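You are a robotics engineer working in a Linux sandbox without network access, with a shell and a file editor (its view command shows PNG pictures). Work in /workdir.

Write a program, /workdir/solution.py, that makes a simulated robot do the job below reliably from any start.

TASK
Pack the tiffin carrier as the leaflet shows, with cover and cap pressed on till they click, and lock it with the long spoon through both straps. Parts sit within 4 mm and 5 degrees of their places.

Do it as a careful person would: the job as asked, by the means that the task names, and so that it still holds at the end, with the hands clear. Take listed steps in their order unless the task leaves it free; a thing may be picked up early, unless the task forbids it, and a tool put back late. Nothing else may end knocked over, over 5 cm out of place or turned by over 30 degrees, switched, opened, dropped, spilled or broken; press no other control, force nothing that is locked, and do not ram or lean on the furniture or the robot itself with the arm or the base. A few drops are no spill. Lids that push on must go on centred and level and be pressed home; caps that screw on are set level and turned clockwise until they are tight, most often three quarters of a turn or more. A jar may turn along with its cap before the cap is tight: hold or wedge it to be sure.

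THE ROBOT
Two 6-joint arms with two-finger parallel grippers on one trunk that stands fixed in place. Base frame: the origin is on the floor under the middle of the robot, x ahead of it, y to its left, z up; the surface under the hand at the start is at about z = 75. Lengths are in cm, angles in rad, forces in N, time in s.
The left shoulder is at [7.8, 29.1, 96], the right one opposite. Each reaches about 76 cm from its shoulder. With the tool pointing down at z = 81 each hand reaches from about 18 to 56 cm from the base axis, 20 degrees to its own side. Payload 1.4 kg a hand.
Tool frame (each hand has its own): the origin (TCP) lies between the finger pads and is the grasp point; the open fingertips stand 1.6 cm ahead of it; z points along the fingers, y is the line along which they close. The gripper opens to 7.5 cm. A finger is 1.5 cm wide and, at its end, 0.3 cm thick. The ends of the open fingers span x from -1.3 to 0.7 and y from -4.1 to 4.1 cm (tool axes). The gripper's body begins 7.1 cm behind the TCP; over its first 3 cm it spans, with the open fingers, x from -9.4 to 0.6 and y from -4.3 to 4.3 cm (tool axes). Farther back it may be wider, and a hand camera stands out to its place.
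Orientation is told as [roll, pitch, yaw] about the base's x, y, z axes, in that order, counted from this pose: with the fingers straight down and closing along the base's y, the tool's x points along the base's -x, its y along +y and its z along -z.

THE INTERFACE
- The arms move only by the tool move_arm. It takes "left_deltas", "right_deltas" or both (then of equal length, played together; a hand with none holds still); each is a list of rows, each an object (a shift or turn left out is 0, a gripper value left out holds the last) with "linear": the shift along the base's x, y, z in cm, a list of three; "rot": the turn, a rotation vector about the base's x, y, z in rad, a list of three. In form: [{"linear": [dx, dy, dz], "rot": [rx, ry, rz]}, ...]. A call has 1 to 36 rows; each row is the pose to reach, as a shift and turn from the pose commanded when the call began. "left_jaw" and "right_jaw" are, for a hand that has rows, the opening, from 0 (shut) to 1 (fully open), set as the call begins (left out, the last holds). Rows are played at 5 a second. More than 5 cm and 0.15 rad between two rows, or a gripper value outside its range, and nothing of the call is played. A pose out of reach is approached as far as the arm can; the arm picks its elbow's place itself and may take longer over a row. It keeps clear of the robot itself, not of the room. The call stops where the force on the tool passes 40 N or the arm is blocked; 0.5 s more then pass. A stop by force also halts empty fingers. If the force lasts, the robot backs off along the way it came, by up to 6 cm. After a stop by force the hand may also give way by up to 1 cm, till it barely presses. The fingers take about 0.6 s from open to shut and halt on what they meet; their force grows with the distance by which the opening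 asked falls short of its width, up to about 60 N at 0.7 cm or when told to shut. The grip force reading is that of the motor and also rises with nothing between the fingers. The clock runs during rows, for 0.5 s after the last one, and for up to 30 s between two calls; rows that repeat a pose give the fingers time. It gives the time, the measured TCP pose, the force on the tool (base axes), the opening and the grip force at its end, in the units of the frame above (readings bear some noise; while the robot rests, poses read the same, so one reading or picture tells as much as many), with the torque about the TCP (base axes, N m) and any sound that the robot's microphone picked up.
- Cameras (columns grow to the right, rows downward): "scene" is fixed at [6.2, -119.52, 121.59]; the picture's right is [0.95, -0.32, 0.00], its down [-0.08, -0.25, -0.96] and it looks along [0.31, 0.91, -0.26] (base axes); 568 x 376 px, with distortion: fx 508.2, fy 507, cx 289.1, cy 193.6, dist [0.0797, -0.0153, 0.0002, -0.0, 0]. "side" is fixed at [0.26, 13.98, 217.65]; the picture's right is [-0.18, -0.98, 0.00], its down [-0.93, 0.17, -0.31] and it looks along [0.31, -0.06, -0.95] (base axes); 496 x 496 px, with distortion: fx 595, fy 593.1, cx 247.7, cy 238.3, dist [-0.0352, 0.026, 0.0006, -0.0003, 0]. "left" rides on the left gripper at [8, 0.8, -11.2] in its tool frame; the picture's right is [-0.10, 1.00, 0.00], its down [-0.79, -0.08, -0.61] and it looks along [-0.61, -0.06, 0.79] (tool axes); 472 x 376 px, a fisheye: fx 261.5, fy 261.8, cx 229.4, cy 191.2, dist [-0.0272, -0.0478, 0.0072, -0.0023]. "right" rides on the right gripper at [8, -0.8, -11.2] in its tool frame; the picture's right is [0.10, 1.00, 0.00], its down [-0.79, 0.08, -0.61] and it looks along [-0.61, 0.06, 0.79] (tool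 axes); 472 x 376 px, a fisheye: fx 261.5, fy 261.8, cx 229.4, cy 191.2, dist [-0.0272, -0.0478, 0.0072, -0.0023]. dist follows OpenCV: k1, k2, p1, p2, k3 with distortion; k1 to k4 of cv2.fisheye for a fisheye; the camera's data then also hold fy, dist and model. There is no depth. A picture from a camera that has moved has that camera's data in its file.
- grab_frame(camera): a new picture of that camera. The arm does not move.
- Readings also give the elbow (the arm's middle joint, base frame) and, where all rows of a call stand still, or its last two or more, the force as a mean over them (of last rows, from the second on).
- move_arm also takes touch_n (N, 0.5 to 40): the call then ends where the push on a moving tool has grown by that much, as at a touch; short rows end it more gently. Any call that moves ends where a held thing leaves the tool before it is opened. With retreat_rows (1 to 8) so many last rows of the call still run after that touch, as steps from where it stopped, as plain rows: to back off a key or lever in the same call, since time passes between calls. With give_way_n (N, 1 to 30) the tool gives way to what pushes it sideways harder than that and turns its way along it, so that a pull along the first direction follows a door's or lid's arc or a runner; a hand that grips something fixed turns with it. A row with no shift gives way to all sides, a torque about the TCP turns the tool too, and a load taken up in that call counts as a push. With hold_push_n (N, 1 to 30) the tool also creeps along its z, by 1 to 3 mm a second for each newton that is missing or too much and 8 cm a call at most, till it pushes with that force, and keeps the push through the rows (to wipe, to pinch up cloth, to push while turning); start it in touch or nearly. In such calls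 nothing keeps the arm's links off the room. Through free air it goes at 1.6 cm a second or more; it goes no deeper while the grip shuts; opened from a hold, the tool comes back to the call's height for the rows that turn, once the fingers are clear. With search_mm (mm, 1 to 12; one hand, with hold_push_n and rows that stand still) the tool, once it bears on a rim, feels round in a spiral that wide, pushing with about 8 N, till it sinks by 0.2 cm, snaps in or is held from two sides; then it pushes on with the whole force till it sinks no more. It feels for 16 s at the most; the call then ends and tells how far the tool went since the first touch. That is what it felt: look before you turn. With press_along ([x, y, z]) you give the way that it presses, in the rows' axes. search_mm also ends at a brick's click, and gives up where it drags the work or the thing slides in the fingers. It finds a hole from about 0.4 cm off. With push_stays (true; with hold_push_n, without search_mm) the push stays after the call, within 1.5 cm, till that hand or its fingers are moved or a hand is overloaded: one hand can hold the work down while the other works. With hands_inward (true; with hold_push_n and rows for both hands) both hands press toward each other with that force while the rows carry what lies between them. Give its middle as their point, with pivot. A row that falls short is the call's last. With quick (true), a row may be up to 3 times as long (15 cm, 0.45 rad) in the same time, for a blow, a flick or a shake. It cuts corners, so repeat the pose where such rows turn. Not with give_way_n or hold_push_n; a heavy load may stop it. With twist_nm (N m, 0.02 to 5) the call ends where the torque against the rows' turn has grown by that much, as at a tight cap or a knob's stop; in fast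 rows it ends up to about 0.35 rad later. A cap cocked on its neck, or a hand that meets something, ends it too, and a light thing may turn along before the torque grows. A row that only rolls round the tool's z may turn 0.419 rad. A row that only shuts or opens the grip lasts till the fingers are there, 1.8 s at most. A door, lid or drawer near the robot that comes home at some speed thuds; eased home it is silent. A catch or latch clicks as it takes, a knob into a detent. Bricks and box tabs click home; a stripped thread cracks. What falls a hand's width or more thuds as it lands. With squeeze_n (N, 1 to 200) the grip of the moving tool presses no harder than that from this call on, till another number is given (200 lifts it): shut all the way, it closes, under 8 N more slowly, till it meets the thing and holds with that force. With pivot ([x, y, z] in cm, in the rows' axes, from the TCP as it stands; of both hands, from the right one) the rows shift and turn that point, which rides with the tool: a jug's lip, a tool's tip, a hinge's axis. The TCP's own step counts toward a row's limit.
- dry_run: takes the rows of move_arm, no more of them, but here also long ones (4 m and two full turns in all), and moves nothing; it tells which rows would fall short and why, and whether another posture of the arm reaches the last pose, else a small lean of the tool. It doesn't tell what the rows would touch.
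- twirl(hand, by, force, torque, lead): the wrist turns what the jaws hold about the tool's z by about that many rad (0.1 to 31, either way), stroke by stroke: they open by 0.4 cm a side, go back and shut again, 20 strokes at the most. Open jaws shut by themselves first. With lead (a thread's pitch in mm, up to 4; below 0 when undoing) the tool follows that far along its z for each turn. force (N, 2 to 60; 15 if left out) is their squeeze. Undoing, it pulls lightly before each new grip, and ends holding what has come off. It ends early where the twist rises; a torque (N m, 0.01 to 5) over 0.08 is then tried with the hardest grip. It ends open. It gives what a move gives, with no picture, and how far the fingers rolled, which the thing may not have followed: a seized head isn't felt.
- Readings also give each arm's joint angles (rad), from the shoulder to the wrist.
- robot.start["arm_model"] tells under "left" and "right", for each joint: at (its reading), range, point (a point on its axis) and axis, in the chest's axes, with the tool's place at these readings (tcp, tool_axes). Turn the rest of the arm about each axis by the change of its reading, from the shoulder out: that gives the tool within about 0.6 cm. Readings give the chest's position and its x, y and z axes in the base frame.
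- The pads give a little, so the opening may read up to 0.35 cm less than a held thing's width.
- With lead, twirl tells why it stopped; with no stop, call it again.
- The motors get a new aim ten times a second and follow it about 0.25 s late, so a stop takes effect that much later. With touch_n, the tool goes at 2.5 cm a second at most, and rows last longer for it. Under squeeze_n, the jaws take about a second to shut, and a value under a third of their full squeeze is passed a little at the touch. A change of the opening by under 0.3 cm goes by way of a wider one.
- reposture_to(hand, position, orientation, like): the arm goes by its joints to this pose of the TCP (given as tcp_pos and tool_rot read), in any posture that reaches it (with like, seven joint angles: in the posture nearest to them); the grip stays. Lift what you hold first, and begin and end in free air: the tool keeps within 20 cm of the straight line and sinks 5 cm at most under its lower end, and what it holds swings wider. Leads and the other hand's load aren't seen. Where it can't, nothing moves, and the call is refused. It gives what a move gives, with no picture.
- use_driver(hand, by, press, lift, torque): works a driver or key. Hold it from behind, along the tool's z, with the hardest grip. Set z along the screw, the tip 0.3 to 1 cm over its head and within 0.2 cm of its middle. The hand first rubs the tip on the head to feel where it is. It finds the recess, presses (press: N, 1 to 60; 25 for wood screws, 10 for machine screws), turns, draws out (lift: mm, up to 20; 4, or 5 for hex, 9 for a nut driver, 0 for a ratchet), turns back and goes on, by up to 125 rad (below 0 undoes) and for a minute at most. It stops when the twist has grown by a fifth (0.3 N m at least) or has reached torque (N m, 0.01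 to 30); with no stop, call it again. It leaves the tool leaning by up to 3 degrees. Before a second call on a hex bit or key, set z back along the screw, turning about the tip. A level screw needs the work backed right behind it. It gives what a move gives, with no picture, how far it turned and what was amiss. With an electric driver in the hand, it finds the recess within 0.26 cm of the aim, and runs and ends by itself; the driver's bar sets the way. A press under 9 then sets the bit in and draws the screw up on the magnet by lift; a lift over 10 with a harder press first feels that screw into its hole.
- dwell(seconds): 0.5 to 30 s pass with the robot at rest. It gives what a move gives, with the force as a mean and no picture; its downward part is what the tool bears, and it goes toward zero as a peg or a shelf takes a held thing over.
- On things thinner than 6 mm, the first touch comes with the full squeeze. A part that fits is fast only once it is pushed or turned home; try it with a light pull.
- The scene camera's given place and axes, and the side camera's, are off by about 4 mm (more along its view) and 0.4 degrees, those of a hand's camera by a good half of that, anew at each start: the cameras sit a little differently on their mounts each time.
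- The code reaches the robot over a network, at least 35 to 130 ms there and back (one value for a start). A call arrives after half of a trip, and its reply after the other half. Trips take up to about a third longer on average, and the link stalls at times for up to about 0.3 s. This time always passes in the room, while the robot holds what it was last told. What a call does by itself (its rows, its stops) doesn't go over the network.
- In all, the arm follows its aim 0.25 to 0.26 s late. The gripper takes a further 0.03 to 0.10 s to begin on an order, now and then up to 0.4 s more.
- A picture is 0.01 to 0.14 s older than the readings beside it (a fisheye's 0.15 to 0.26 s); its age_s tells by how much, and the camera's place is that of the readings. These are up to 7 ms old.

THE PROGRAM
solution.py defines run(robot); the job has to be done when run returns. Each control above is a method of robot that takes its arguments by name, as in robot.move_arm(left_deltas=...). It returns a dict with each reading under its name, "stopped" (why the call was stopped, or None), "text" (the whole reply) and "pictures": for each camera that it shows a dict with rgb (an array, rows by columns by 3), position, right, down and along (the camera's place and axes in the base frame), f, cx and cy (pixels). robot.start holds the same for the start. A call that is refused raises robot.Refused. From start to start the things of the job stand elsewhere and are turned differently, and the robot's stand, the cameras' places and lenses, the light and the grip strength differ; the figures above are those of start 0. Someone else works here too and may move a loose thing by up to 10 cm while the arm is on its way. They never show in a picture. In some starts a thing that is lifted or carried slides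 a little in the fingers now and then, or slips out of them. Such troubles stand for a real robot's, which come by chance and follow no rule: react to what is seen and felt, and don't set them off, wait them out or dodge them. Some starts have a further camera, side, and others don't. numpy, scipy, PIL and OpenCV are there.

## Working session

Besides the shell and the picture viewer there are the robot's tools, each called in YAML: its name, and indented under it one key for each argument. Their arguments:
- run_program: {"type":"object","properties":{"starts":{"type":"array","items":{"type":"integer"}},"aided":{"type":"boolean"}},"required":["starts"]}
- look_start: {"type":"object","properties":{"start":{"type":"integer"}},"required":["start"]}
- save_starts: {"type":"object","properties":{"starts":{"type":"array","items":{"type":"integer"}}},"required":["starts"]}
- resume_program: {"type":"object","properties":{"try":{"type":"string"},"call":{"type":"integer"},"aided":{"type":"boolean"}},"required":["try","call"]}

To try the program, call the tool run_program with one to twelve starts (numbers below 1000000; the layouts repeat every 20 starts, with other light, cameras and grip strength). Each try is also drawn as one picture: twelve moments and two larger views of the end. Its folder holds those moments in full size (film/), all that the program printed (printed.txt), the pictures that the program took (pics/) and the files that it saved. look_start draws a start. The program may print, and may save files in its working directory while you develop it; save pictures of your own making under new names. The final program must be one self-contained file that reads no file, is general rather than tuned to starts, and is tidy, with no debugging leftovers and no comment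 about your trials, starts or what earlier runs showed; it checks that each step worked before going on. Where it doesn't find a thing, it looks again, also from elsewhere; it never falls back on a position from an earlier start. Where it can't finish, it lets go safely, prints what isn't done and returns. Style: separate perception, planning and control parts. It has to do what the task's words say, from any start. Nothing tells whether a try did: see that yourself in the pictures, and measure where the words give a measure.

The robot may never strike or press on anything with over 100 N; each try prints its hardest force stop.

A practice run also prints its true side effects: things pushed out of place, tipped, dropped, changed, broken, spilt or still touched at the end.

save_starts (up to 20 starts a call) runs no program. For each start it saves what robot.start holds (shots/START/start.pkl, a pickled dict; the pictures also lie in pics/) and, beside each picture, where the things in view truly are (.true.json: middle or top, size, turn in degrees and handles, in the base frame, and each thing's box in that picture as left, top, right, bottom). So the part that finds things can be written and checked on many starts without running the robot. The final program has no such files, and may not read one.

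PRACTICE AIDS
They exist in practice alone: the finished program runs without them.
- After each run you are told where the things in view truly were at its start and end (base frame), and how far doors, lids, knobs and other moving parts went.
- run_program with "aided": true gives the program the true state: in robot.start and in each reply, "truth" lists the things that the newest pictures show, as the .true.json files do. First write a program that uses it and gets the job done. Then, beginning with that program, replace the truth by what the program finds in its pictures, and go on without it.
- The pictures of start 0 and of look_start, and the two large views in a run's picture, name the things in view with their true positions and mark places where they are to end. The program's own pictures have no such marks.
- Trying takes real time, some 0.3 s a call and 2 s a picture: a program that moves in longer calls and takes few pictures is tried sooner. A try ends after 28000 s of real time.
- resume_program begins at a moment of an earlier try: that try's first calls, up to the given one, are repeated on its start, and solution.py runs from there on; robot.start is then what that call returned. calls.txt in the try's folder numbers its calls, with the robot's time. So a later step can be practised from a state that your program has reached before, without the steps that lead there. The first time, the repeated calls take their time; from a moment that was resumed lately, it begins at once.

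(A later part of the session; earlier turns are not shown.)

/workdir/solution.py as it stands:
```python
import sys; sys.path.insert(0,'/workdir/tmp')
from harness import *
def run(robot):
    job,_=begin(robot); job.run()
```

run_program:
  starts: [97,106,109,110,111,112,113,114,115,116,118,119]
  aided: true

```text
start 97: the program ran to its end; ended at 815 s after 426 calls; force stops 0; side effects: none; picture: runs/053_start97/film.png
truly, at the start (base frame, cm): carrier frame middle [51.5, 2.7, 82.6], turned -89.0 degrees; dal tin middle [36.5, 24.3, 77.8], turned 151.0 degrees; rice tin middle [43.7, -13.1, 77.8], turned 75.0 degrees; bread tin middle [39.1, 45.7, 77.8], turned 26.0 degrees; pickle pot middle [50.5, 30.0, 77.1], turned -144.0 degrees; carrier lid middle [40.9, -29.8, 77.8], turned 151.0 degrees; locking spoon middle [56.5, -21.2, 76.9], turned -92.0 degrees; dal cover middle [51.5, 16.7, 76.5], turned -23.0 degrees; pot cap middle [35.4, 4.1, 75.5], turned 83.0 degrees; holder cap middle [35.4, -48.4, 76.4], turned -49.0 degrees; toothpick holder middle [37.8, -46.1, 76.4], turned -46.0 degrees; curry plate middle [39.6, -61.7, 76.4], turned -50.0 degrees; first tiffin board middle [45.8, 31.0, 75.4], turned -90.0 degrees; jug lid middle [58.2, -70.2, 97.0], turned 28.0 degrees; tumbler middle [63.0, 19.5, 79.6], turned -90.0 degrees; second tiffin board middle [50.5, -22.9, 76.0], turned -92.0 degrees
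truly, at the end (base frame, cm): carrier frame middle [51.5, 2.7, 82.6], turned -89.0 degrees; dal tin middle [51.4, 2.8, 77.4], turned 91.0 degrees; rice tin middle [51.4, 2.8, 81.4], turned 91.0 degrees; bread tin middle [51.4, 2.8, 85.4], turned -89.0 degrees; pickle pot middle [51.4, 2.8, 85.1], turned 128.0 degrees; carrier lid middle [51.5, 2.8, 89.4], turned 90.0 degrees; locking spoon middle [52.1, -14.4, 76.0], turned -95.0 degrees; dal cover middle [51.4, 2.8, 78.4], turned -52.0 degrees; pot cap middle [51.4, 2.8, 86.2], turned 23.0 degrees; holder cap middle [35.4, -48.4, 76.4], turned -49.0 degrees; toothpick holder middle [37.8, -46.1, 76.4], turned -46.0 degrees; curry plate middle [39.6, -61.7, 76.4], turned -50.0 degrees; first tiffin board middle [45.8, 31.0, 75.4], turned -90.0 degrees; jug lid middle [58.2, -70.2, 97.0], turned 28.0 degrees; second tiffin board middle [50.5, -22.9, 76.0], turned -92.0 degrees; water jug middle [56.0, -71.4, 85.9], turned 28.0 degrees
Taking it up again: the right arm: out of reach
Taking it up again: no way to go on was found
Taking it up again: no way to go on was found
Taking it up again: no way to go on was found
Taking it up again: no way to go on was found
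Taking it up again: no way to go on was found
Taking it up again: no way to go on was found
Taking it up again: no way to go on was found
Taking it up again: no way to go on was found
Taking it up again: no way to go on was found
Taking it up again: no way to go on was found
Taking it up again: no way to go on was found
Stopped: no way to go on was found
Not done: spoon

start 106: the program ran to its end; ended at 957 s after 482 calls; force stops 0; side effects: none; picture: runs/053_start106/film.png
truly, at the start (base frame, cm): carrier frame middle [46.0, -4.1, 82.6], turned -75.0 degrees; dal tin middle [37.6, 14.5, 77.8], turned -2.0 degrees; rice tin middle [29.7, -18.4, 77.8], turned -71.0 degrees; bread tin middle [41.3, 43.6, 77.6], turned 159.0 degrees; pickle pot middle [24.7, 44.9, 76.3], turned 1.0 degrees; carrier lid middle [28.7, -38.1, 77.8], turned -140.0 degrees; locking spoon middle [45.0, -27.9, 76.9], turned -94.0 degrees; dal cover middle [31.9, 0.5, 75.7], turned -74.0 degrees; pot cap middle [23.5, 30.1, 76.1], turned 170.0 degrees; first tiffin board middle [35.8, 26.0, 75.4], turned -90.0 degrees; tumbler middle [53.0, 14.5, 79.6], turned -90.0 degrees; second tiffin board middle [38.9, -29.6, 76.0], turned -94.0 degrees; teaspoon middle [49.5, 28.0, 75.7], turned -84.0 degrees; mug middle [66.5, 12.5, 79.7], turned 110.0 degrees
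truly, at the end (base frame, cm): carrier frame middle [34.6, -4.0, 82.6], turned -68.0 degrees; dal tin middle [34.5, -4.0, 77.4], turned -69.0 degrees; rice tin middle [34.5, -4.1, 81.4], turned 112.0 degrees; bread tin middle [34.6, -4.1, 85.4], turned 111.0 degrees; pickle pot middle [34.5, -4.1, 85.1], turned -53.0 degrees; carrier lid middle [34.7, -4.1, 89.4], turned -69.0 degrees; locking spoon middle [35.0, -5.4, 88.3], turned -68.0 degrees; dal cover middle [34.5, -4.0, 78.4], turned -143.0 degrees; pot cap middle [34.5, -4.1, 86.2], turned -156.0 degrees; toothpick holder middle [27.9, -51.1, 76.4], turned -46.0 degrees; holder cap middle [25.5, -53.4, 76.4], turned -49.0 degrees; curry plate middle [29.6, -66.7, 76.4], turned -50.0 degrees; second tiffin board middle [38.8, -29.6, 76.0], turned -94.0 degrees; first tiffin board middle [35.8, 26.0, 75.4], turned -90.0 degrees; jug lid middle [48.2, -75.2, 97.0], turned 28.0 degrees; water jug middle [46.0, -76.4, 85.9], turned 28.0 degrees
Taking it up again: the frame is not where it was
Taking it up again: stopped in row 9 (right hand): the held thing left the tool; the commanded pose is now the measured one
The carrier is packed and locked.

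start 109: the program ran to its end; ended at 966 s after 521 calls; force stops 0; side effects: none; picture: runs/053_start109/film.png
truly, at the start (base frame, cm): carrier frame middle [52.3, -13.0, 82.6], turned 12.0 degrees; dal tin middle [45.1, 3.0, 77.8], turned -90.0 degrees; rice tin middle [48.1, -28.0, 77.8], turned 21.0 degrees; bread tin middle [47.6, 22.3, 77.8], turned -95.0 degrees; pickle pot middle [57.6, 31.2, 76.3], turned -1.0 degrees; carrier lid middle [51.8, -52.9, 77.8], turned 167.0 degrees; locking spoon middle [62.4, -39.5, 76.9], turned -90.0 degrees; dal cover middle [57.3, 2.5, 76.5], turned -90.0 degrees; pot cap middle [37.7, 13.6, 75.9], turned -116.0 degrees; holder cap middle [40.4, -68.4, 76.4], turned -49.0 degrees; toothpick holder middle [42.8, -66.1, 76.4], turned -46.0 degrees; second tiffin board middle [56.4, -41.5, 76.0], turned -90.0 degrees
truly, at the end (base frame, cm): carrier frame middle [47.6, -11.6, 82.6], turned -67.0 degrees; dal tin middle [47.6, -11.5, 77.4], turned -67.0 degrees; rice tin middle [47.5, -11.7, 81.4], turned -67.0 degrees; bread tin middle [47.5, -11.6, 85.4], turned -67.0 degrees; pickle pot middle [47.5, -11.6, 85.1], turned -22.0 degrees; carrier lid middle [47.7, -11.7, 89.4], turned -67.0 degrees; locking spoon middle [48.1, -12.9, 88.3], turned -66.0 degrees; dal cover middle [47.6, -11.5, 78.4], turned -81.0 degrees; pot cap middle [47.5, -11.6, 86.2], turned -93.0 degrees; toothpick holder middle [42.8, -66.1, 76.4], turned -46.0 degrees; holder cap middle [40.4, -68.4, 76.4], turned -49.0 degrees; second tiffin board middle [56.4, -41.5, 76.0], turned -90.0 degrees
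Taking it up again: the cover does not go in
The carrier is packed and locked.

start 110: the program ran to its end; ended at 836 s after 444 calls; force stops 0; side effects: none; picture: runs/053_start110/film.png
truly, at the start (base frame, cm): carrier frame middle [45.2, -17.0, 82.6], turned -145.0 degrees; dal tin middle [43.4, 0.1, 77.8], turned -75.0 degrees; rice tin middle [43.0, -34.9, 77.8], turned -136.0 degrees; bread tin middle [42.6, 23.2, 77.8], turned 48.0 degrees; pickle pot middle [62.7, 29.7, 76.3], turned 117.0 degrees; carrier lid middle [41.3, -51.9, 77.8], turned -54.0 degrees; locking spoon middle [58.0, -43.0, 76.9], turned -92.0 degrees; dal cover middle [57.1, 3.2, 76.5], turned -90.0 degrees; pot cap middle [54.9, 19.7, 76.3], turned 175.0 degrees; second tiffin board middle [51.9, -44.9, 76.0], turned -92.0 degrees; first tiffin board middle [50.6, 11.7, 75.4], turned -90.0 degrees
truly, at the end (base frame, cm): carrier frame middle [43.6, -11.1, 82.6], turned -67.0 degrees; dal tin middle [43.5, -11.3, 77.4], turned -67.0 degrees; rice tin middle [43.5, -11.2, 81.4], turned 113.0 degrees; bread tin middle [43.7, -11.0, 85.4], turned -67.0 degrees; pickle pot middle [43.7, -11.1, 85.1], turned 50.0 degrees; carrier lid middle [43.6, -11.0, 89.4], turned -66.0 degrees; locking spoon middle [44.0, -12.2, 88.3], turned -67.0 degrees; dal cover middle [43.5, -11.3, 78.4], turned -81.0 degrees; pot cap middle [43.7, -11.1, 86.2], turned 111.0 degrees; toothpick holder middle [42.8, -66.1, 76.4], turned -46.0 degrees; holder cap middle [40.4, -68.4, 76.4], turned -49.0 degrees; second tiffin board middle [51.9, -44.9, 76.0], turned -92.0 degrees
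The carrier is packed and locked.

start 111: the program ran to its end; ended at 773 s after 421 calls; force stops 0; side effects: none; picture: runs/053_start111/film.png
truly, at the start (base frame, cm): carrier frame middle [49.1, 0.7, 82.6], turned -84.0 degrees; dal tin middle [25.9, 7.6, 77.0], turned -51.0 degrees; rice tin middle [27.9, -14.5, 77.8], turned -84.0 degrees; bread tin middle [26.0, 42.7, 77.8], turned -140.0 degrees; pickle pot middle [31.3, 24.2, 77.1], turned 152.0 degrees; carrier lid middle [32.8, -31.3, 77.8], turned -92.0 degrees; locking spoon middle [44.9, -21.8, 76.9], turned -92.0 degrees; dal cover middle [41.7, 16.3, 76.5], turned 171.0 degrees; pot cap middle [44.5, 48.4, 75.9], turned -156.0 degrees; first tiffin board middle [34.9, 30.4, 75.4], turned -89.0 degrees; second tiffin board middle [38.8, -23.6, 76.0], turned -92.0 degrees; tumbler middle [53.0, 19.5, 79.6], turned -90.0 degrees; teaspoon middle [49.5, 33.0, 75.7], turned -84.0 degrees; leaflet middle [67.1, -21.6, 88.3], turned -91.0 degrees; mug middle [66.5, 17.5, 79.7], turned 110.0 degrees; toothpick holder middle [27.9, -46.1, 76.4], turned -46.0 degrees
truly, at the end (base frame, cm): carrier frame middle [39.2, -0.2, 82.6], turned -89.0 degrees; dal tin middle [39.1, -0.3, 77.4], turned -89.0 degrees; rice tin middle [39.0, -0.4, 81.4], turned -89.0 degrees; bread tin middle [39.1, -0.3, 85.4], turned 90.0 degrees; pickle pot middle [39.1, -0.4, 85.1], turned 78.0 degrees; carrier lid middle [39.1, -0.3, 89.4], turned -89.0 degrees; locking spoon middle [39.1, -1.8, 88.3], turned -89.0 degrees; dal cover middle [39.1, -0.3, 78.4], turned -99.0 degrees; pot cap middle [39.1, -0.4, 86.2], turned 123.0 degrees; holder cap middle [25.5, -48.4, 76.4], turned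 -49.0 degrees; toothpick holder middle [27.9, -46.1, 76.4], turned -46.0 degrees; curry plate middle [29.6, -61.7, 76.4], turned -50.0 degrees; first tiffin board middle [34.9, 30.4, 75.4], turned -89.0 degrees; jug lid middle [48.2, -70.2, 97.0], turned 28.0 degrees; water jug middle [46.0, -71.4, 85.9], turned 28.0 degrees; second tiffin board middle [38.8, -23.6, 76.0], turned -92.0 degrees
Taking it up again: stopped in row 28 (left hand): the held thing left the tool; the commanded pose is now the measured one
The carrier is packed and locked.

start 112: the program ran to its end; ended at 1023 s after 537 calls; force stops 0; side effects: none; picture: runs/053_start112/film.png
truly, at the start (base frame, cm): carrier frame middle [58.2, 1.1, 82.6], turned -79.0 degrees; dal tin middle [42.2, -0.9, 77.0], turned 55.0 degrees; rice tin middle [43.6, -18.1, 77.8], turned -146.0 degrees; bread tin middle [36.1, 36.2, 77.8], turned 17.0 degrees; pickle pot middle [49.1, 37.8, 77.1], turned -76.0 degrees; carrier lid middle [41.6, -35.7, 77.8], turned 28.0 degrees; locking spoon middle [57.9, -25.4, 76.9], turned -89.0 degrees; dal cover middle [41.1, 17.9, 76.5], turned 106.0 degrees; pot cap middle [58.0, 38.8, 76.0], turned 13.0 degrees; holder cap middle [35.4, -53.4, 76.4], turned -49.0 degrees; toothpick holder middle [37.8, -51.1, 76.4], turned -46.0 degrees; first tiffin board middle [44.7, 26.4, 75.4], turned -94.0 degrees; curry plate middle [39.6, -66.7, 76.4], turned -50.0 degrees; tumbler middle [63.0, 14.5, 79.6], turned -90.0 degrees; teaspoon middle [59.5, 28.0, 75.7], turned -84.0 degrees; second tiffin board middle [51.9, -27.5, 76.0], turned -89.0 degrees
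truly, at the end (base frame, cm): carrier frame middle [42.8, 4.1, 82.6], turned -68.0 degrees; dal tin middle [42.7, 4.1, 77.4], turned 112.0 degrees; rice tin middle [42.8, 4.1, 81.4], turned -68.0 degrees; bread tin middle [42.8, 4.1, 85.4], turned -68.0 degrees; pickle pot middle [42.8, 4.0, 85.1], turned -145.0 degrees; carrier lid middle [42.6, 4.2, 89.4], turned 113.0 degrees; locking spoon middle [43.3, 2.9, 88.3], turned -68.0 degrees; dal cover middle [42.7, 4.1, 78.4], turned 128.0 degrees; pot cap middle [42.8, 4.0, 86.2], turned -109.0 degrees; holder cap middle [35.4, -53.4, 76.4], turned -49.0 degrees; toothpick holder middle [37.8, -51.1, 76.4], turned -46.0 degrees; curry plate middle [39.6, -66.7, 76.4], turned -50.0 degrees; first tiffin board middle [44.4, 25.9, 75.4], turned -94.0 degrees; second tiffin board middle [51.9, -27.5, 76.0], turned -89.0 degrees
Taking it up again: stopped in row 10 (right hand): the held thing left the tool; the commanded pose is now the measured one
The carrier is packed and locked.

start 113: the program ran to its end; ended at 749 s after 402 calls; force stops 0; side effects: none; picture: runs/053_start113/film.png
truly, at the start (base frame, cm): carrier frame middle [35.1, -4.1, 82.6], turned 142.0 degrees; dal tin middle [32.6, 14.3, 77.8], turned 176.0 degrees; rice tin middle [33.5, -22.1, 77.8], turned -111.0 degrees; bread tin middle [31.9, 36.8, 77.8], turned -61.0 degrees; pickle pot middle [43.9, 37.9, 76.8], turned 155.0 degrees; carrier lid middle [34.3, -42.2, 77.8], turned -89.0 degrees; locking spoon middle [50.1, -31.9, 76.9], turned -89.0 degrees; dal cover middle [47.3, 12.5, 76.5], turned -90.0 degrees; pot cap middle [46.8, 23.5, 76.3], turned -90.0 degrees; first tiffin board middle [40.8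, 21.0, 75.4], turned -90.0 degrees; teaspoon middle [54.5, 23.0, 75.7], turned -84.0 degrees; tumbler middle [58.0, 9.5, 79.6], turned -90.0 degrees; second tiffin board middle [44.2, -34.1, 76.0], turned -89.0 degrees
truly, at the end (base frame, cm): carrier frame middle [39.4, -2.6, 82.6], turned 112.0 degrees; dal tin middle [39.3, -2.5, 77.4], turned 112.0 degrees; rice tin middle [39.3, -2.6, 81.4], turned -68.0 degrees; bread tin middle [39.4, -2.5, 85.4], turned -68.0 degrees; pickle pot middle [39.4, -2.5, 85.1], turned -94.0 degrees; carrier lid middle [39.5, -2.5, 89.4], turned -68.0 degrees; locking spoon middle [39.8, -3.8, 88.3], turned -68.0 degrees; dal cover middle [39.3, -2.5, 78.4], turned -8.0 degrees; pot cap middle [39.4, -2.5, 86.2], turned 23.0 degrees; toothpick holder middle [32.8, -56.1, 76.4], turned -46.0 degrees; holder cap middle [30.4, -58.4, 76.4], turned -49.0 degrees; second tiffin board middle [44.2, -34.0, 76.0], turned -89.0 degrees; curry plate middle [34.6, -71.7, 76.4], turned -50.0 degrees; first tiffin board middle [40.8, 21.0, 75.4], turned -90.0 degrees
The carrier is packed and locked.

start 114: the program ran to its end; ended at 859 s after 467 calls; force stops 0; side effects: none; picture: runs/053_start114/film.png
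truly, at the start (base frame, cm): carrier frame middle [50.6, -15.9, 82.6], turned -41.0 degrees; dal tin middle [30.4, 8.0, 77.8], turned 17.0 degrees; rice tin middle [33.6, -22.9, 77.4], turned -42.0 degrees; bread tin middle [30.8, 32.0, 77.6], turned 140.0 degrees; pickle pot middle [42.4, 27.9, 77.1], turned 137.0 degrees; carrier lid middle [33.7, -51.0, 77.8], turned 38.0 degrees; locking spoon middle [50.0, -41.2, 76.9], turned -91.0 degrees; dal cover middle [46.3, 6.0, 76.5], turned -90.0 degrees; pot cap middle [35.8, -9.8, 75.5], turned -61.0 degrees; second tiffin board middle [43.9, -43.1, 76.0], turned -91.0 degrees; first tiffin board middle [39.8, 14.5, 75.4], turned -90.0 degrees; tumbler middle [58.0, -0.5, 79.6], turned -90.0 degrees; teaspoon middle [54.5, 13.0, 75.7], turned -84.0 degrees
truly, at the end (base frame, cm): carrier frame middle [38.3, -9.2, 82.6], turned -67.0 degrees; dal tin middle [38.2, -9.1, 77.4], turned -66.0 degrees; rice tin middle [38.4, -9.1, 81.4], turned 113.0 degrees; bread tin middle [38.2, -9.1, 85.4], turned 114.0 degrees; pickle pot middle [38.2, -9.2, 85.1], turned 95.0 degrees; carrier lid middle [38.4, -9.1, 89.4], turned 114.0 degrees; locking spoon middle [38.8, -10.3, 88.3], turned -67.0 degrees; dal cover middle [38.2, -9.1, 78.4], turned -81.0 degrees; pot cap middle [38.2, -9.2, 86.2], turned -81.0 degrees; second tiffin board middle [43.9, -43.1, 76.0], turned -91.0 degrees; toothpick holder middle [32.8, -66.1, 76.4], turned -46.0 degrees; holder cap middle [30.4, -68.4, 76.4], turned -49.0 degrees; first tiffin board middle [39.8, 14.5, 75.4], turned -90.0 degrees
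Taking it up again: stopped in row 9 (left hand): the held thing left the tool; the commanded pose is now the measured one
The carrier is packed and locked.

start 115: the program ran to its end; ended at 1159 s after 700 calls; force stops 0; side effects: tf spoon is still touched; picture: runs/053_start115/film.png
truly, at the start (base frame, cm): carrier frame middle [53.5, -9.7, 82.6], turned -42.0 degrees; dal tin middle [36.1, 7.1, 77.8], turned 31.0 degrees; rice tin middle [34.5, -12.9, 77.0], turned 134.0 degrees; bread tin middle [35.6, 24.3, 77.8], turned 45.0 degrees; pickle pot middle [52.9, 31.6, 77.1], turned -61.0 degrees; carrier lid middle [38.2, -49.9, 77.8], turned 173.0 degrees; locking spoon middle [54.6, -35.4, 76.9], turned -89.0 degrees; dal cover middle [50.9, 7.8, 76.5], turned -89.0 degrees; pot cap middle [48.6, 19.0, 76.3], turned -62.0 degrees; second tiffin board middle [48.6, -37.5, 76.0], turned -89.0 degrees; first tiffin board middle [44.3, 16.1, 75.4], turned -89.0 degrees; tumbler middle [63.0, 4.5, 79.6], turned -90.0 degrees
truly, at the end (base frame, cm): carrier frame middle [45.0, -5.7, 82.6], turned -67.0 degrees; dal tin middle [44.8, -5.7, 77.4], turned 113.0 degrees; rice tin middle [44.9, -5.7, 81.4], turned 113.0 degrees; bread tin middle [44.9, -5.7, 85.4], turned -68.0 degrees; pickle pot middle [44.8, -5.7, 85.1], turned -131.0 degrees; carrier lid middle [45.0, -5.9, 89.4], turned -67.0 degrees; locking spoon middle [51.0, -19.9, 88.4], turned -67.0 degrees; dal cover middle [44.8, -5.7, 78.4], turned -81.0 degrees; pot cap middle [44.8, -5.7, 86.2], turned -129.0 degrees; second tiffin board middle [48.6, -37.5, 76.0], turned -89.0 degrees; leaflet middle [76.3, -35.8, 88.3], turned -94.0 degrees; bread crumb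 middle [69.8, -10.3, 75.2], turned 60.0 degrees; bread crumb middle [71.4, -11.3, 75.2], turned -40.0 degrees; bread crumb middle [71.0, -10.0, 75.2], turned -90.0 degrees; bread crumb middle [71.7, -8.9, 75.2], turned 10.0 degrees; first tiffin board middle [44.3, 16.1, 75.4], turned -89.0 degrees
Taking it up again: the spoon does not go in
BUDGET spent ['spoon']

start 116: the program ran to its end; ended at 916 s after 500 calls; force stops 0; side effects: none; picture: runs/053_start116/film.png
truly, at the start (base frame, cm): carrier frame middle [43.2, -6.9, 82.6], turned 71.0 degrees; dal tin middle [39.1, 10.4, 77.8], turned 44.0 degrees; rice tin middle [43.3, -28.5, 77.8], turned -179.0 degrees; bread tin middle [43.2, 28.4, 77.8], turned -89.0 degrees; pickle pot middle [44.5, 40.6, 76.3], turned 160.0 degrees; carrier lid middle [46.5, -44.9, 77.8], turned -166.0 degrees; locking spoon middle [58.0, -31.5, 76.9], turned -90.0 degrees; dal cover middle [55.6, 12.1, 76.5], turned -89.0 degrees; pot cap middle [55.3, 41.1, 75.5], turned 174.0 degrees; first tiffin board middle [49.0, 20.5, 75.4], turned -89.0 degrees; holder cap middle [40.5, -58.4, 76.4], turned -49.0 degrees; toothpick holder middle [42.9, -56.1, 76.4], turned -46.0 degrees; second tiffin board middle [52.0, -33.5, 76.0], turned -90.0 degrees; curry plate middle [44.6, -71.7, 76.4], turned -50.0 degrees; teaspoon middle [64.5, 23.0, 75.7], turned -84.0 degrees; tumbler middle [68.0, 9.5, 79.6], turned -90.0 degrees
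truly, at the end (base frame, cm): carrier frame middle [48.0, -1.8, 82.6], turned 113.0 degrees; dal tin middle [47.9, -1.9, 77.4], turned 113.0 degrees; rice tin middle [48.0, -1.9, 81.4], turned -67.0 degrees; bread tin middle [47.9, -1.7, 85.4], turned -67.0 degrees; pickle pot middle [47.8, -1.7, 85.1], turned 78.0 degrees; carrier lid middle [47.9, -1.9, 89.4], turned -67.0 degrees; locking spoon middle [48.5, -3.0, 88.3], turned -68.0 degrees; dal cover middle [47.9, -1.9, 78.4], turned -96.0 degrees; pot cap middle [47.8, -1.7, 86.2], turned 106.0 degrees; holder cap middle [40.5, -58.4, 76.4], turned -49.0 degrees; toothpick holder middle [42.9, -56.1, 76.4], turned -46.0 degrees; second tiffin board middle [52.0, -33.5, 76.0], turned -90.0 degrees; curry plate middle [44.6, -71.7, 76.4], turned -50.0 degrees
The carrier is packed and locked.

start 118: the program ran to its end; ended at 1193 s after 700 calls; force stops 0; side effects: tf spoon is still touched; picture: runs/053_start118/film.png
truly, at the start (base frame, cm): carrier frame middle [49.9, -12.4, 82.6], turned -92.0 degrees; dal tin middle [33.6, 12.6, 77.8], turned 30.0 degrees; rice tin middle [37.6, -27.1, 77.8], turned -95.0 degrees; bread tin middle [33.0, 30.4, 77.8], turned 74.0 degrees; pickle pot middle [42.5, -2.7, 76.3], turned -168.0 degrees; carrier lid middle [36.2, -46.8, 77.8], turned -95.0 degrees; locking spoon middle [48.7, -37.9, 76.9], turned -95.0 degrees; dal cover middle [32.6, -12.5, 75.7], turned 148.0 degrees; pot cap middle [47.6, 26.6, 76.3], turned 58.0 degrees; first tiffin board middle [40.5, 17.6, 75.4], turned -91.0 degrees; second tiffin board middle [42.5, -39.4, 76.0], turned -95.0 degrees; tumbler middle [58.0, 4.5, 79.6], turned -90.0 degrees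; teaspoon middle [54.5, 18.0, 75.7], turned -84.0 degrees; toothpick holder middle [32.8, -61.1, 76.4], turned -46.0 degrees; leaflet middle [71.6, -34.6, 88.3], turned -93.0 degrees
truly, at the end (base frame, cm): carrier frame middle [42.9, -4.3, 82.6], turned -67.0 degrees; dal tin middle [42.8, -4.2, 77.4], turned -67.0 degrees; rice tin middle [42.8, -4.3, 81.4], turned -67.0 degrees; bread tin middle [42.9, -4.3, 85.4], turned -67.0 degrees; pickle pot middle [42.9, -4.3, 85.1], turned 170.0 degrees; carrier lid middle [42.8, -4.2, 89.4], turned -67.0 degrees; locking spoon middle [44.4, -7.9, 88.3], turned -67.0 degrees; dal cover middle [42.8, -4.2, 78.4], turned 97.0 degrees; pot cap middle [42.9, -4.3, 86.2], turned 51.0 degrees; tumbler middle [58.0, 4.5, 79.6], turned -90.0 degrees; second tiffin board middle [42.5, -39.4, 76.0], turned -95.0 degrees; mug middle [71.5, 2.5, 79.7], turned 110.0 degrees; leaflet middle [71.6, -34.6, 88.3], turned -93.0 degrees; first tiffin board middle [40.5, 17.6, 75.4], turned -91.0 degrees; teaspoon middle [54.5, 18.0, 75.7], turned -84.0 degrees; tumbler middle [88.5, -10.0, 79.6], turned -90.0 degrees
Taking it up again: the spoon does not go in
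Taking it up again: the spoon does not go in
BUDGET spent ['spoon']

start 119: the program ran to its end; ended at 841 s after 427 calls; force stops 0; side effects: none; picture: runs/053_start119/film.png
truly, at the start (base frame, cm): carrier frame middle [47.9, 7.2, 82.6], turned -12.0 degrees; dal tin middle [27.6, 26.3, 77.8], turned 114.0 degrees; rice tin middle [28.1, -12.9, 77.8], turned 65.0 degrees; bread tin middle [26.9, 44.3, 77.8], turned -163.0 degrees; pickle pot middle [30.3, 11.8, 76.3], turned -106.0 degrees; carrier lid middle [34.4, -33.9, 77.8], turned -174.0 degrees; locking spoon middle [45.7, -21.2, 76.9], turned -91.0 degrees; dal cover middle [42.3, 22.5, 76.5], turned -90.0 degrees; pot cap middle [42.3, 46.7, 76.3], turned 93.0 degrees; first tiffin board middle [35.8, 31.0, 75.4], turned -90.0 degrees; second tiffin board middle [39.7, -23.1, 76.0], turned -91.0 degrees; tumbler middle [53.0, 19.5, 79.6], turned -90.0 degrees; teaspoon middle [49.5, 33.0, 75.7], turned -84.0 degrees; leaflet middle [63.2, -22.0, 88.3], turned -91.0 degrees; mug middle [66.5, 17.5, 79.7], turned 110.0 degrees
truly, at the end (base frame, cm): carrier frame middle [36.7, 2.6, 82.6], turned 89.0 degrees; dal tin middle [36.6, 2.7, 77.4], turned -91.0 degrees; rice tin middle [36.7, 2.5, 81.4], turned 89.0 degrees; bread tin middle [36.6, 2.7, 85.4], turned 88.0 degrees; pickle pot middle [36.7, 2.7, 85.1], turned -47.0 degrees; carrier lid middle [36.6, 2.5, 89.4], turned 88.0 degrees; locking spoon middle [36.6, 1.2, 88.3], turned -91.0 degrees; dal cover middle [36.6, 2.7, 78.4], turned -12.0 degrees; pot cap middle [36.7, 2.7, 86.2], turned 17.0 degrees; holder cap middle [25.4, -48.4, 76.4], turned -49.0 degrees; toothpick holder middle [27.8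, -46.1, 76.4], turned -46.0 degrees; curry plate middle [29.6, -61.7, 76.4], turned -50.0 degrees; first tiffin board middle [35.8, 31.0, 75.4], turned -90.0 degrees; jug lid middle [48.2, -70.2, 97.0], turned 28.0 degrees; water jug middle [46.0, -71.4, 85.9], turned 28.0 degrees; second tiffin board middle [39.7, -23.1, 76.0], turned -91.0 degrees
Taking it up again: the lid is not where it was
The carrier is packed and locked.
```

```bash
cd /workdir; cp tmp/solution_051.py solution.py; for s in 97 115 118; do echo "#### $s"; grep -E '^(==|!!|\[ck)' runs/053_start$s/calls.log | cut -c1-130 | awk '/seated lid/{p=1} p' | head -30; done
```

```text
#### 97
== seated lid [ 0.11 -0.1  12.36] 0.008 [ 0.1   0.1  12.45]
[ck 335]
== pick spoon right 2.0 final
[ck 352]
!! TROUBLE the right arm: out of reach
[ck 387]
!! TROUBLE no way to go on was found
[ck 391]
!! TROUBLE no way to go on was found
[ck 393]
!! TROUBLE no way to go on was found
[ck 395]
!! TROUBLE no way to go on was found
[ck 397]
!! TROUBLE no way to go on was found
[ck 399]
!! TROUBLE no way to go on was found
[ck 401]
!! TROUBLE no way to go on was found
[ck 403]
!! TROUBLE no way to go on was found
[ck 405]
!! TROUBLE no way to go on was found
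[ck 407]
!! TROUBLE no way to go on was found
[ck 409]
!! TROUBLE no way to go on was found
[ck 411]
!! TROUBLE no way to go on was found
[ck 413]
#### 115
== seated lid [-0.11  0.03 12.33] 0.002 [ 0.   -0.2  12.45]
[ck 442]
== pick spoon right 0.5 final
[ck 455]
!! TROUBLE the spoon does not go in
[ck 632]
#### 118
== seated lid [ 0.07  0.01 12.32] 0.002 [ 0.    0.   12.45]
[ck 351]
== pick spoon right 0.6 final
[ck 361]
!! TROUBLE the spoon does not go in
[ck 488]
!! TROUBLE the spoon does not go in
[ck 598]
== down spoon [ 40.07 -19.49  77.  ] tilt 0.00 cost 0.3
[ck 611]
== locate spoon True [ 40.59 -19.36  75.25] [-0.03  0.    1.  ]
== pick spoon right 1.4 ('odd', 2.0, 0.75, array([ 0., -0., -1.]))
[ck 631]
== down spoon [ 48.51 -37.42  77.18] tilt 0.00 cost 0.1
[ck 639]
== locate spoon True [ 48.36 -37.5   77.19] [-0.  0.  1.]
== pick spoon right 1.9 final
[ck 655]
```

```bash
cd /workdir; awk '/seated lid/{p=1} p' runs/053_start115/calls.log | grep -E 'tip|!!|==' | cut -c1-170 | sed 's/  */ /g' | head -60
```

```text
== seated lid [-0.11 0.03 12.33] 0.002 [ 0. -0.2 12.45]
== pick spoon right 0.5 final
 spoon [15.63 -0.1 0.56 1.3 0.41 0.74] sd [0.09 0.07 0.09 1.73 0.68 0.51] ('tip', array([15.63, -0.17, 0.6 ]))
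 spoon [13.88 -0.14 0.26 0.45 0.51 -0.08] sd [0.07 0.05 0.08 1.36 0.58 0.4 ] ('tip', array([13.88, -0.14, 0.31]))
 spoon [13.83 -0.02 0.2 1.18 -0.74 0.47] sd [0.07 0.05 0.07 1.17 0.52 0.34] ('tip', array([13.83, -0.06, 0.13]))
 spoon [13.65 0.02 0.16 1.17 -0.48 0.63] sd [0.06 0.04 0.07 1.05 0.48 0.31] ('tip', array([13.65, -0.03, 0.11]))
 spoon [13.79 0.04 0.11 1.43 -0.81 -0.42] sd [0.06 0.04 0.06 0.94 0.45 0.28] ('tip', array([13.79, 0.08, 0.04]))
 spoon [13.15 -0.03 -0.05 0.5 -0.85 -0.75] sd [0.07 0.06 0.08 1.18 0.73 0.5 ] ('tip', array([13.15, 0.04, -0.13]))
 spoon [13.64 -0.06 0.12 -0.04 -0.25 0.71] sd [0.07 0.05 0.07 1.04 0.61 0.39] ('tip', array([13.64, -0.13, 0.1 ]))
 spoon [13.74 -0.04 0.16 -0.05 0.73 0.82] sd [0.06 0.04 0.07 0.94 0.54 0.33] ('tip', array([13.74, -0.11, 0.23]))
 spoon [13.82 -0.11 0.06 -0.21 1.33 -0.54] sd [0.06 0.04 0.06 0.86 0.49 0.3 ] ('tip', array([13.83, -0.06, 0.18]))
 spoon [13.76 -0.23 0.1 -0.75 0.93 -0.42] sd [0.06 0.04 0.06 0.8 0.46 0.28] ('tip', array([13.76, -0.19, 0.19]))
 spoon [13.12 -0.03 0.15 0.03 -1.01 -0.93] sd [0.07 0.06 0.08 1.12 0.77 0.49] ('tip', array([13.12, 0.06, 0.06]))
 spoon [13.87 0.03 0.32 0.91 -0.55 -0.26] sd [0.07 0.05 0.07 1.01 0.63 0.38] ('tip', array([13.87, 0.05, 0.27]))
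 spoon [13.76 -0.26 -0.19 -0.55 1.62 -0.45] sd [0.06 0.05 0.07 0.91 0.55 0.33] ('tip', array([13.76, -0.22, -0.05]))
 spoon [13.95 -0.36 -0.01 -1.06 0.8 -0.46] sd [0.06 0.04 0.06 0.84 0.5 0.3 ] ('tip', array([13.95, -0.32, 0.06]))
 spoon [13.83 -0.28 0.06 -1.18 0.17 -0.17] sd [0.06 0.04 0.06 0.78 0.46 0.28] ('tip', array([13.83, -0.27, 0.07]))
 spoon [13.11 -0.03 0.11 0.42 -1.6 -1.01] sd [0.07 0.06 0.08 1.13 0.78 0.49] ('tip', array([13.12, 0.06, -0.03]))
 spoon [13.95 -0.21 0.14 -0.4 -0.16 0.02] sd [0.06 0.05 0.07 1. 0.63 0.38] ('tip', array([13.95, -0.21, 0.12]))
 spoon [12.19 0.04 0.3 0. 0.91 0.33] sd [0.07 0.06 0.07 1.19 0.63 0.48] ('tip', array([12.19, 0.01, 0.38]))
 spoon [ 9.12 0.23 0.34 1.24 -0.05 0.29] sd [0.08 0.06 0.08 1.28 0.74 0.51] ('tip', array([9.12, 0.21, 0.34]))
 spoon [ 5.82 0.03 0.23 1.67 -1.07 -0.38] sd [0.08 0.05 0.07 1.31 0.63 0.47] ('tip', array([5.82, 0.06, 0.13]))
 spoon [ 2.65 -0.05 0.07 0.72 0.26 0.24] sd [0.06 0.03 0.07 1.34 0.79 0.46] ('tip', array([ 2.65, -0.07, 0.1 ]))
 spoon [ 2.57 -0.05 0.05 1.08 0.36 -0. ] sd [0.05 0.03 0.06 1.15 0.64 0.35] ('tip', array([ 2.57, -0.05, 0.08]))
 spoon [ 2.7 0.01 0.03 1.17 -0.3 -0.31] sd [0.05 0.02 0.06 1.02 0.56 0.3 ] ('tip', array([2.7 , 0.04, 0.01]))
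 spoon [ 1.77 -0.04 0.09 0.83 -1.37 -0.92] sd [0.05 0.03 0.07 1.22 0.79 0.46] ('tip', array([ 1.77, 0.04, -0.04]))
 spoon [ 2.44 -0.13 0.15 -0.35 0.76 -0.5 ] sd [0.06 0.03 0.08 1.3 0.82 0.46] ('tip', array([ 2.44, -0.08, 0.22]))
 spoon [ 2.75 -0.14 0.06 -0.16 -0.54 -0.41] sd [0.05 0.03 0.07 1.12 0.66 0.35] ('tip', array([ 2.75, -0.1 , 0.01]))
 spoon [ 2.57 -0.13 0.09 -0.3 -0.32 -0.6 ] sd [0.05 0.02 0.06 1. 0.57 0.3 ] ('tip', array([ 2.57, -0.08, 0.07]))
 spoon [ 1.83 -0.06 0.05 -0.17 -1.17 -0.56] sd [0.05 0.03 0.07 1.21 0.79 0.46] ('tip', array([ 1.83, -0.01, -0.06]))
 spoon [ 2.34 -0.1 0.01 -0.47 0.04 -0.14] sd [0.06 0.03 0.08 1.3 0.82 0.46] ('tip', array([ 2.34, -0.09, 0.01]))
 spoon [ 2.71 -0.1 0.07 -0.6 1.19 -0.5 ] sd [0.05 0.03 0.07 1.12 0.66 0.35] ('tip', array([ 2.71, -0.05, 0.17]))
 spoon [ 2.66 -0.14 0.05 -0.77 0.88 -0.38] sd [0.05 0.02 0.06 1. 0.57 0.3 ] ('tip', array([ 2.66, -0.1 , 0.13]))
 spoon [ 2.73 -0.12 -0.01 -1.02 1.62 -0.82] sd [0.05 0.02 0.06 0.91 0.52 0.27] ('tip', array([ 2.73, -0.05, 0.13]))
 spoon [ 1.9 -0. 0.29 0.4 -2.34 -0.68] sd [0.05 0.03 0.07 1.17 0.77 0.44] ('tip', array([1.91, 0.06, 0.08]))
 spoon [ 2.52 -0.12 0.03 0.41 0.41 -0.07] sd [0.06 0.03 0.08 1.28 0.81 0.46] ('tip', array([ 2.52, -0.12, 0.06]))
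 spoon [ 1.92 -0.15 0.16 -0.03 -2.64 -0.09] sd [0.06 0.03 0.08 1.32 0.83 0.47] ('tip', array([ 1.92, -0.14, -0.08]))
 spoon [ 2.54 0.11 0.26 0.15 -0.41 0.57] sd [0.06 0.03 0.08 1.33 0.82 0.46] ('tip', array([2.54, 0.06, 0.23]))
 spoon [ 2.7 -0.06 0.01 -1.02 1.9 -0.24] sd [0.05 0.03 0.07 1.14 0.66 0.35] ('tip', array([ 2.71, -0.04, 0.18]))
 spoon [ 2.65 -0.04 0.02 -0.72 1.1 -0.78] sd [0.05 0.02 0.06 1.02 0.58 0.3 ] ('tip', array([2.65, 0.03, 0.12]))
 spoon [ 1.95 -0.11 0.23 -0.03 -2.49 -0.91] sd [0.06 0.03 0.07 1.22 0.79 0.45] ('tip', array([ 1.96, -0.03, 0.01]))
 spoon [ 2.65 -0.11 0.23 -0.12 0.57 -0.07] sd [0.06 0.03 0.07 1.29 0.82 0.45] ('tip', array([ 2.65, -0.1 , 0.28]))
 spoon [ 2.34 0.13 0.08 -0.04 0.37 0.7 ] sd [0.05 0.03 0.07 1.12 0.65 0.35] ('tip', array([2.34, 0.07, 0.12]))
 spoon [ 1.95 0.04 0.15 -0. -2.46 -0.82] sd [0.06 0.03 0.08 1.26 0.8 0.45] ('tip', array([ 1.95, 0.11, -0.07]))
!! TROUBLE the spoon does not go in
 spoon [15.78 0.15 0.15 0.66 -2.41 -0.35] sd [0.08 0.07 0.1 1.61 0.82 0.51] ('tip', array([15.79, 0.18, -0.07]))
 spoon [13.73 0.24 0.07 0.57 -0.07 -0.34] sd [0.07 0.05 0.08 1.3 0.66 0.39] ('tip', array([13.73, 0.27, 0.06]))
 spoon [13.81 -0.08 0.03 0.99 -0.32 0.57] sd [0.06 0.04 0.07 1.12 0.57 0.34] ('tip', array([13.81, -0.13, 0. ]))
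 spoon [13.87 -0.05 0.05 1.09 0.21 -0.69] sd [0.06 0.04 0.07 1. 0.52 0.31] ('tip', array([13.87, 0.01, 0.07]))
 spoon [13.72 -0.21 0.07 0.57 0.27 -0.14] sd [0.06 0.04 0.06 0.91 0.47 0.28] ('tip', array([13.72, -0.2 , 0.1 ]))
 spoon [13.1 -0.22 -0.01 -0.55 -0.64 -0.43] sd [0.07 0.06 0.08 1.17 0.78 0.49] ('tip', array([13.1 , -0.18, -0.07]))
 spoon [13.85 -0.01 0.14 -0.4 0.35 -0.28] sd [0.06 0.05 0.07 1.03 0.63 0.38] ('tip', array([13.85, 0.02, 0.17]))
 spoon [13.83 0.07 0.14 -0.66 -0.18 0.97] sd [0.06 0.04 0.07 0.93 0.55 0.33] ('tip', array([13.83, -0.02, 0.12]))
 spoon [13.99 0.03 -0.02 -0.63 1.11 -0.01] sd [0.06 0.04 0.06 0.86 0.5 0.3 ] ('tip', array([13.99, 0.03, 0.08]))
```

```bash
cd /workdir; sed -n 135,216p src/c_models.py; grep -n "def gates_of" -A22 src/h_grips.py; awk '/seated lid/{p=1} p' runs/053_start115/calls.log | sed -n '30,62p' | cut -c1-150 | sed 's/  */ /g'
```

```text
def pot_shape():
    style = dict(weight=0.5, group=REST)
    outlines = [end(POT_RADIUS, POT_HEIGHT - 0.07, 1, 36, **style), end(POT_RADIUS, 0, -1, 36, 0.4, **style),
                flanks(POT_RADIUS, 0.25, POT_HEIGHT - 0.3, 6, **style), from_above(circle(1.65, POT_HEIGHT, 44, colour=RED))]
    solids = [Wall(POT_RADIUS - 0.05, 0, POT_HEIGHT - 0.1), Disc(1.6, 2.0), Disc(POT_RADIUS - 0.05, 0.02)]
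    patches = [Patch(dots(0.3, 1.1, POT_HEIGHT), SHADES['pickle']), Patch(dots(0.3, 1.4, 0), SHADES['mirrored floor'], -Z),
               wall_patch(POT_RADIUS, (0.7, 1.8), 'mirror')]
    return Shape(outlines, solids, patches, round_sketch(1.65, POT_HEIGHT))


def spoon_shape():
    def border(z, weight):
        parts = []
        for s in (1, -1):
            tip, shoulder, neck = np.array([(SPOON_TIP, s * 0.16, z), (-8.1, s * STEM_WIDTH / 2, z), (4.4, s * STEM_WIDTH / 2, z)])
            parts += [Edges(spaced(shoulder, neck, 0.45), X, s * Y, weight=weight),
                      Edges(spaced(tip, shoulder, 0.2), unit(shoulder - tip), s * Y, weight=weight, group=EARS),
                      Edges(tip[None] * (1, 0.3, 1), Y, -X, weight=weight, group=EARS)]
        return Edges.join(parts)
    upper, lower = border(0.125, 1.0), border(-0.125, 0.3)
    outlines = [lambda eye: upper, lambda eye: lower[(unit(eye - lower.points) * lower.outward).sum(1) > 0.55],
                ellipsoid(BOWL + Z * 0.2, BOWL_RADII, 36, group=REST)]
    stem = Block(corners((-8.6, 4.8), (-0.3, 0.3), (-0.1, 0.1)))
    bowl = Block(np.vstack([ring(0.93, 0.57, 12), Z * 1.4, -Z * 0.9]) * BOWL_RADII + BOWL)
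    patch = Patch(np.vstack([spaced((-8, 0, 0.15), (4, 0, 0.15), 1.0), ring(0.7, 0.35, 10) + BOWL]), SHADES['steel'])
    sides = np.vstack([spaced((-8.4, y, 0), (4.4, y, 0), 1.4) for y in (0.4, -0.4)])
    sketch = (np.vstack([sides, ring(1, 0, 14) * BOWL_RADII + BOWL]),
              np.vstack([np.tile(Y, (len(sides), 1)), unit(ring(1, 0, 14) / BOWL_RADII)]))
    return Shape(outlines, [stem, bowl], [patch], sketch)


def board_shape():
    (a, b), top = BOARD_HALF, BOARD
    slab = Block(corners((-a, a), (-b, b), (0, top)))
    patch = Patch(corners(np.linspace(1 - a, a - 1, 6), np.linspace(1 - b, b - 1, 5), (top,)), SHADES['wood'])
    long = np.vstack([spaced((-a, y, top), (a, y, top), 3.5) for y in (b, -b)])
    short = np.vstack([spaced((x, -b, top), (x, b, top), 3.5) for x in (a, -a)])
    sketch = np.vstack([long, short]), np.vstack([np.tile(Y, (len(long), 1)), np.tile(X, (len(short), 1))])
    return Shape([facets(slab.edges(), 1.0, crease=0, colour=WOOD)], [slab], [patch], sketch)


SHAPES = {'frame': frame_shape(), 'lid': lid_shape(), 'cover': cover_shape(), 'cap': cap_shape(), 'pot': pot_shape(),
          'dal': tin_shape(GREEN, 'green', [Patch(dots(1, 3, 2.1), SHADES['dal'])]),
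          'rice': tin_shape(YELLOW, 'yellow', [Patch(dots(1, 3.3, 2.1), SHADES['cream'])]),
          'bread': tin_shape(RED, 'red', [Patch(dots(0.4, 1.4, 0.4), SHADES['steel'])]),
          'spoon': spoon_shape(), 'board1': board_shape(), 'board2': board_shape()}
RADII = {'frame': PLATE_RADIUS, 'lid': LID_RADIUS, 'cover': COVER_RADIUS, 'cap': CAP_RADIUS, 'pot': POT_RADIUS,
         'spoon': BOWL_RADII[1], **{tin: TIN_RADIUS for tin in TINS}}
HEIGHTS = {'cap': CAP_HEIGHT, 'pot': POT_HEIGHT}
ROUND, ROLLING, EARED, PRESSED = ('cover', 'cap', 'pot'), ('cap', 'pot'), TINS + ('lid',), ('cover', 'cap')
ORDER = ('dal', 'cover', 'rice', 'bread', 'pot', 'cap', 'lid', 'spoon')
SEATS = {'cover': ('dal', (0, 0, 2.3)), 'pot': ('bread', (0, 0, 0.4)), 'cap': ('pot', (0, 0, 1.9)), 'spoon': ('frame', (1.42, 0, sum(SLOT) / 2)),
         **{name: ('frame', (0, 0, 0.4 + level * TIN_HEIGHT)) for level, name in enumerate(EARED)}}


def seat_height(name):
    """How high over the frame's underside a part belongs."""
    return 0.0 if name == 'frame' else seat_height(SEATS[name][0]) + SEATS[name][1][2]


def overturn(name):
    """The change of pose that stands a cap or pot on its head in the same place."""
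    return pose(Z * HEIGHTS[name], turn(X * np.pi))


def hand_solids(opening):
    """The gripper in its own axes: both fingers first, then the rail, the motor, the camera's rod and the camera."""
    return gripper_at(round(opening * 10) / 10)


@functools.lru_cache(None)
def gripper_at(opening):
    solids = []
    for s in (1, -1):
        def level(x, thickness, z):
            return corners((x, 0.7), (s * opening / 2, s * (opening / 2 + thickness)), (z,))
        solids += [Block(np.vstack([level(-0.5, 0.3, 1.6), level(-2.9, 0.9, -1.0)])),
                   Block(np.vstack([level(-2.9, 0.9, -1.0), level(-5.2, 1.8, -3.3), level(-9.4, 2.7, -5.4), level(-9.4, 2.7, -6.4)]))]
    return solids + [Block(corners((-9.5, 0.7), (-4.3, 4.3), (-8.9, -5.6))), Block(corners((-9, -1.6), (-2.9, 2.9), (-11, -8.9))),
                     Block(corners((-7.3, -1.5), (-2.9, 2.9), (-26, -11))), Block(corners((-1.6, 6.5), (-1.2, 1.2), (-12.2, -10.8))),
                     Block(corners((6.2, 9.8), (-2.2, 2.2), (-12.9, -9.5)))]
146:def gates_of(name):
147-    """The narrow places on a part's way in: how far before the seat each comes, and the points of the part that meet it."""
148-    if name == 'spoon':
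149-        return [(x - SPOON_TIP - SEATS[name][1][0], SPOON_TIP * X[None]) for x in (STRAP_FACES[1], -STRAP_FACES[0])]
150-    if name in EARED:
151-        ear = (LID_EARS if name == 'lid' else TIN_EARS)[0]
152-        return [(STRAP_TOP - ear - seat_height(name), corners((5.6, -5.6), (0,), (ear,)))]
153-    return [({'cover': TIN_HEIGHT, 'pot': RING_TOP, 'cap': POT_HEIGHT}[name] - SEATS[name][1][2], ring(RADII[name], 0, 8))]
154-
155-
156-def run_up(name):
157-    """The straight way by which a part comes to its seat, from the seat back to its start, in the part's axes."""
158-    if name == 'spoon':
159-        return X * (gates_of(name)[0][0] + 2.5)
160-    return Z * ((seat_height('lid') + 1.5 if name in ROLLING else STRAP_TOP + 1.2) - seat_height(name))
467 move r 6 [53.48, -25.92, 89.68] [-2.2, -0.3, -0.1] 2.91 
468 move r 6 [53.54, -25.95, 89.6] [2.6, -0.9, -0.8] 2.91 
469 move r 6 [53.29, -26.03, 89.48] [2.2, 0.3, 0.2] 2.91 
470 move r 6 [53.69, -25.76, 89.5] [0.4, -0.1, -0.8] 2.91 
471 move r 6 [53.68, -25.94, 89.56] [0.7, -0.1, -1.2] 2.91 
472 look l spoon 0.95/72/0 lid 0.82/137/1 frame 0.85/165/1 board2 0.97/90/0 dal 0.63/120/0 rice 0.84/109/0 bread 0.79/106/0
473 look r spoon 0.94/53/0 board2 0.97/63/1
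 spoon [13.83 -0.02 0.2 1.18 -0.74 0.47] sd [0.07 0.05 0.07 1.17 0.52 0.34] ('tip', array([13.83, -0.06, 0.13]))
474 move r 6 [53.71, -26.02, 89.6] [0.9, -0.1, -0.3] 2.91 
475 move r 6 [53.76, -25.9, 89.81] [0.9, -0.1, 0.2] 2.91 
476 move r 6 [53.74, -25.95, 89.62] [1.4, -0.1, 0.0] 2.91 
477 move r 6 [53.74, -25.79, 89.48] [0.2, -0.1, -0.2] 2.91 
478 move r 6 [53.65, -25.72, 89.44] [0.7, -0.3, 0.2] 2.91 
479 look l spoon 0.95/71/0 lid 0.84/138/0 frame 0.85/165/0 board2 0.98/90/1 dal 0.62/120/0 rice 0.79/109/0 bread 0.76/107/0
480 look r spoon 0.94/53/0 board2 0.96/64/1
 spoon [13.65 0.02 0.16 1.17 -0.48 0.63] sd [0.06 0.04 0.07 1.05 0.48 0.31] ('tip', array([13.65, -0.03, 0.11]))
481 move r 6 [53.58, -25.85, 89.39] [1.4, -0.4, -0.8] 2.91 
482 move r 6 [53.68, -25.85, 89.45] [1.0, -0.5, 0.9] 2.91 
483 look l spoon 0.95/73/1 lid 0.84/138/1 frame 0.85/164/1 board2 0.98/90/1 dal 0.63/119/0 rice 0.80/109/0 bread 0.76/107/0
484 look r spoon 0.96/53/0 board2 0.96/64/1
 spoon [13.79 0.04 0.11 1.43 -0.81 -0.42] sd [0.06 0.04 0.06 0.94 0.45 0.28] ('tip', array([13.79, 0.08, 0.04]))
485 move r 9 [53.31, -25.23, 89.11] [-0.2, -0.5, -0.6] 2.91 
486 look l spoon 0.91/61/1 lid 0.81/138/0 frame 0.85/159/1 board2 0.98/90/1 dal 0.62/116/0 rice 0.78/108/0 bread 0.78/104/0
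487 look r spoon 0.94/53/1 board2 0.97/66/2
 spoon [13.15 -0.03 -0.05 0.5 -0.85 -0.75] sd [0.07 0.06 0.08 1.18 0.73 0.5 ] ('tip', array([13.15, 0.04, -0.13]))
488 move r 8 [53.57, -25.99, 89.25] [-2.4, -0.2, -0.9] 2.91 
489 look l spoon 0.94/71/1 lid 0.90/138/0 frame 0.84/164/1 board2 0.98/90/1 dal 0.60/110/1 rice 0.76/108/0 bread 0.78/104/1
490 look r spoon 0.93/53/0 board2 0.97/64/4
 spoon [13.64 -0.06 0.12 -0.04 -0.25 0.71] sd [0.07 0.05 0.07 1.04 0.61 0.39] ('tip', array([13.64, -0.13, 0.1 ]))
491 move r 6 [53.67, -25.93, 89.28] [-0.5, -0.4, -0.4] 2.91 
492 move r 6 [53.67, -25.86, 89.24] [0.9, -0.6, 0.0] 2.91 
493 look l spoon 0.95/73/0 lid 0.92/138/0 frame 0.86/164/1 board2 0.98/90/1 dal 0.63/117/0 rice 0.77/109/0 bread 0.78/109/1
494 look r spoon 0.94/53/0 board2 0.97/64/1
```

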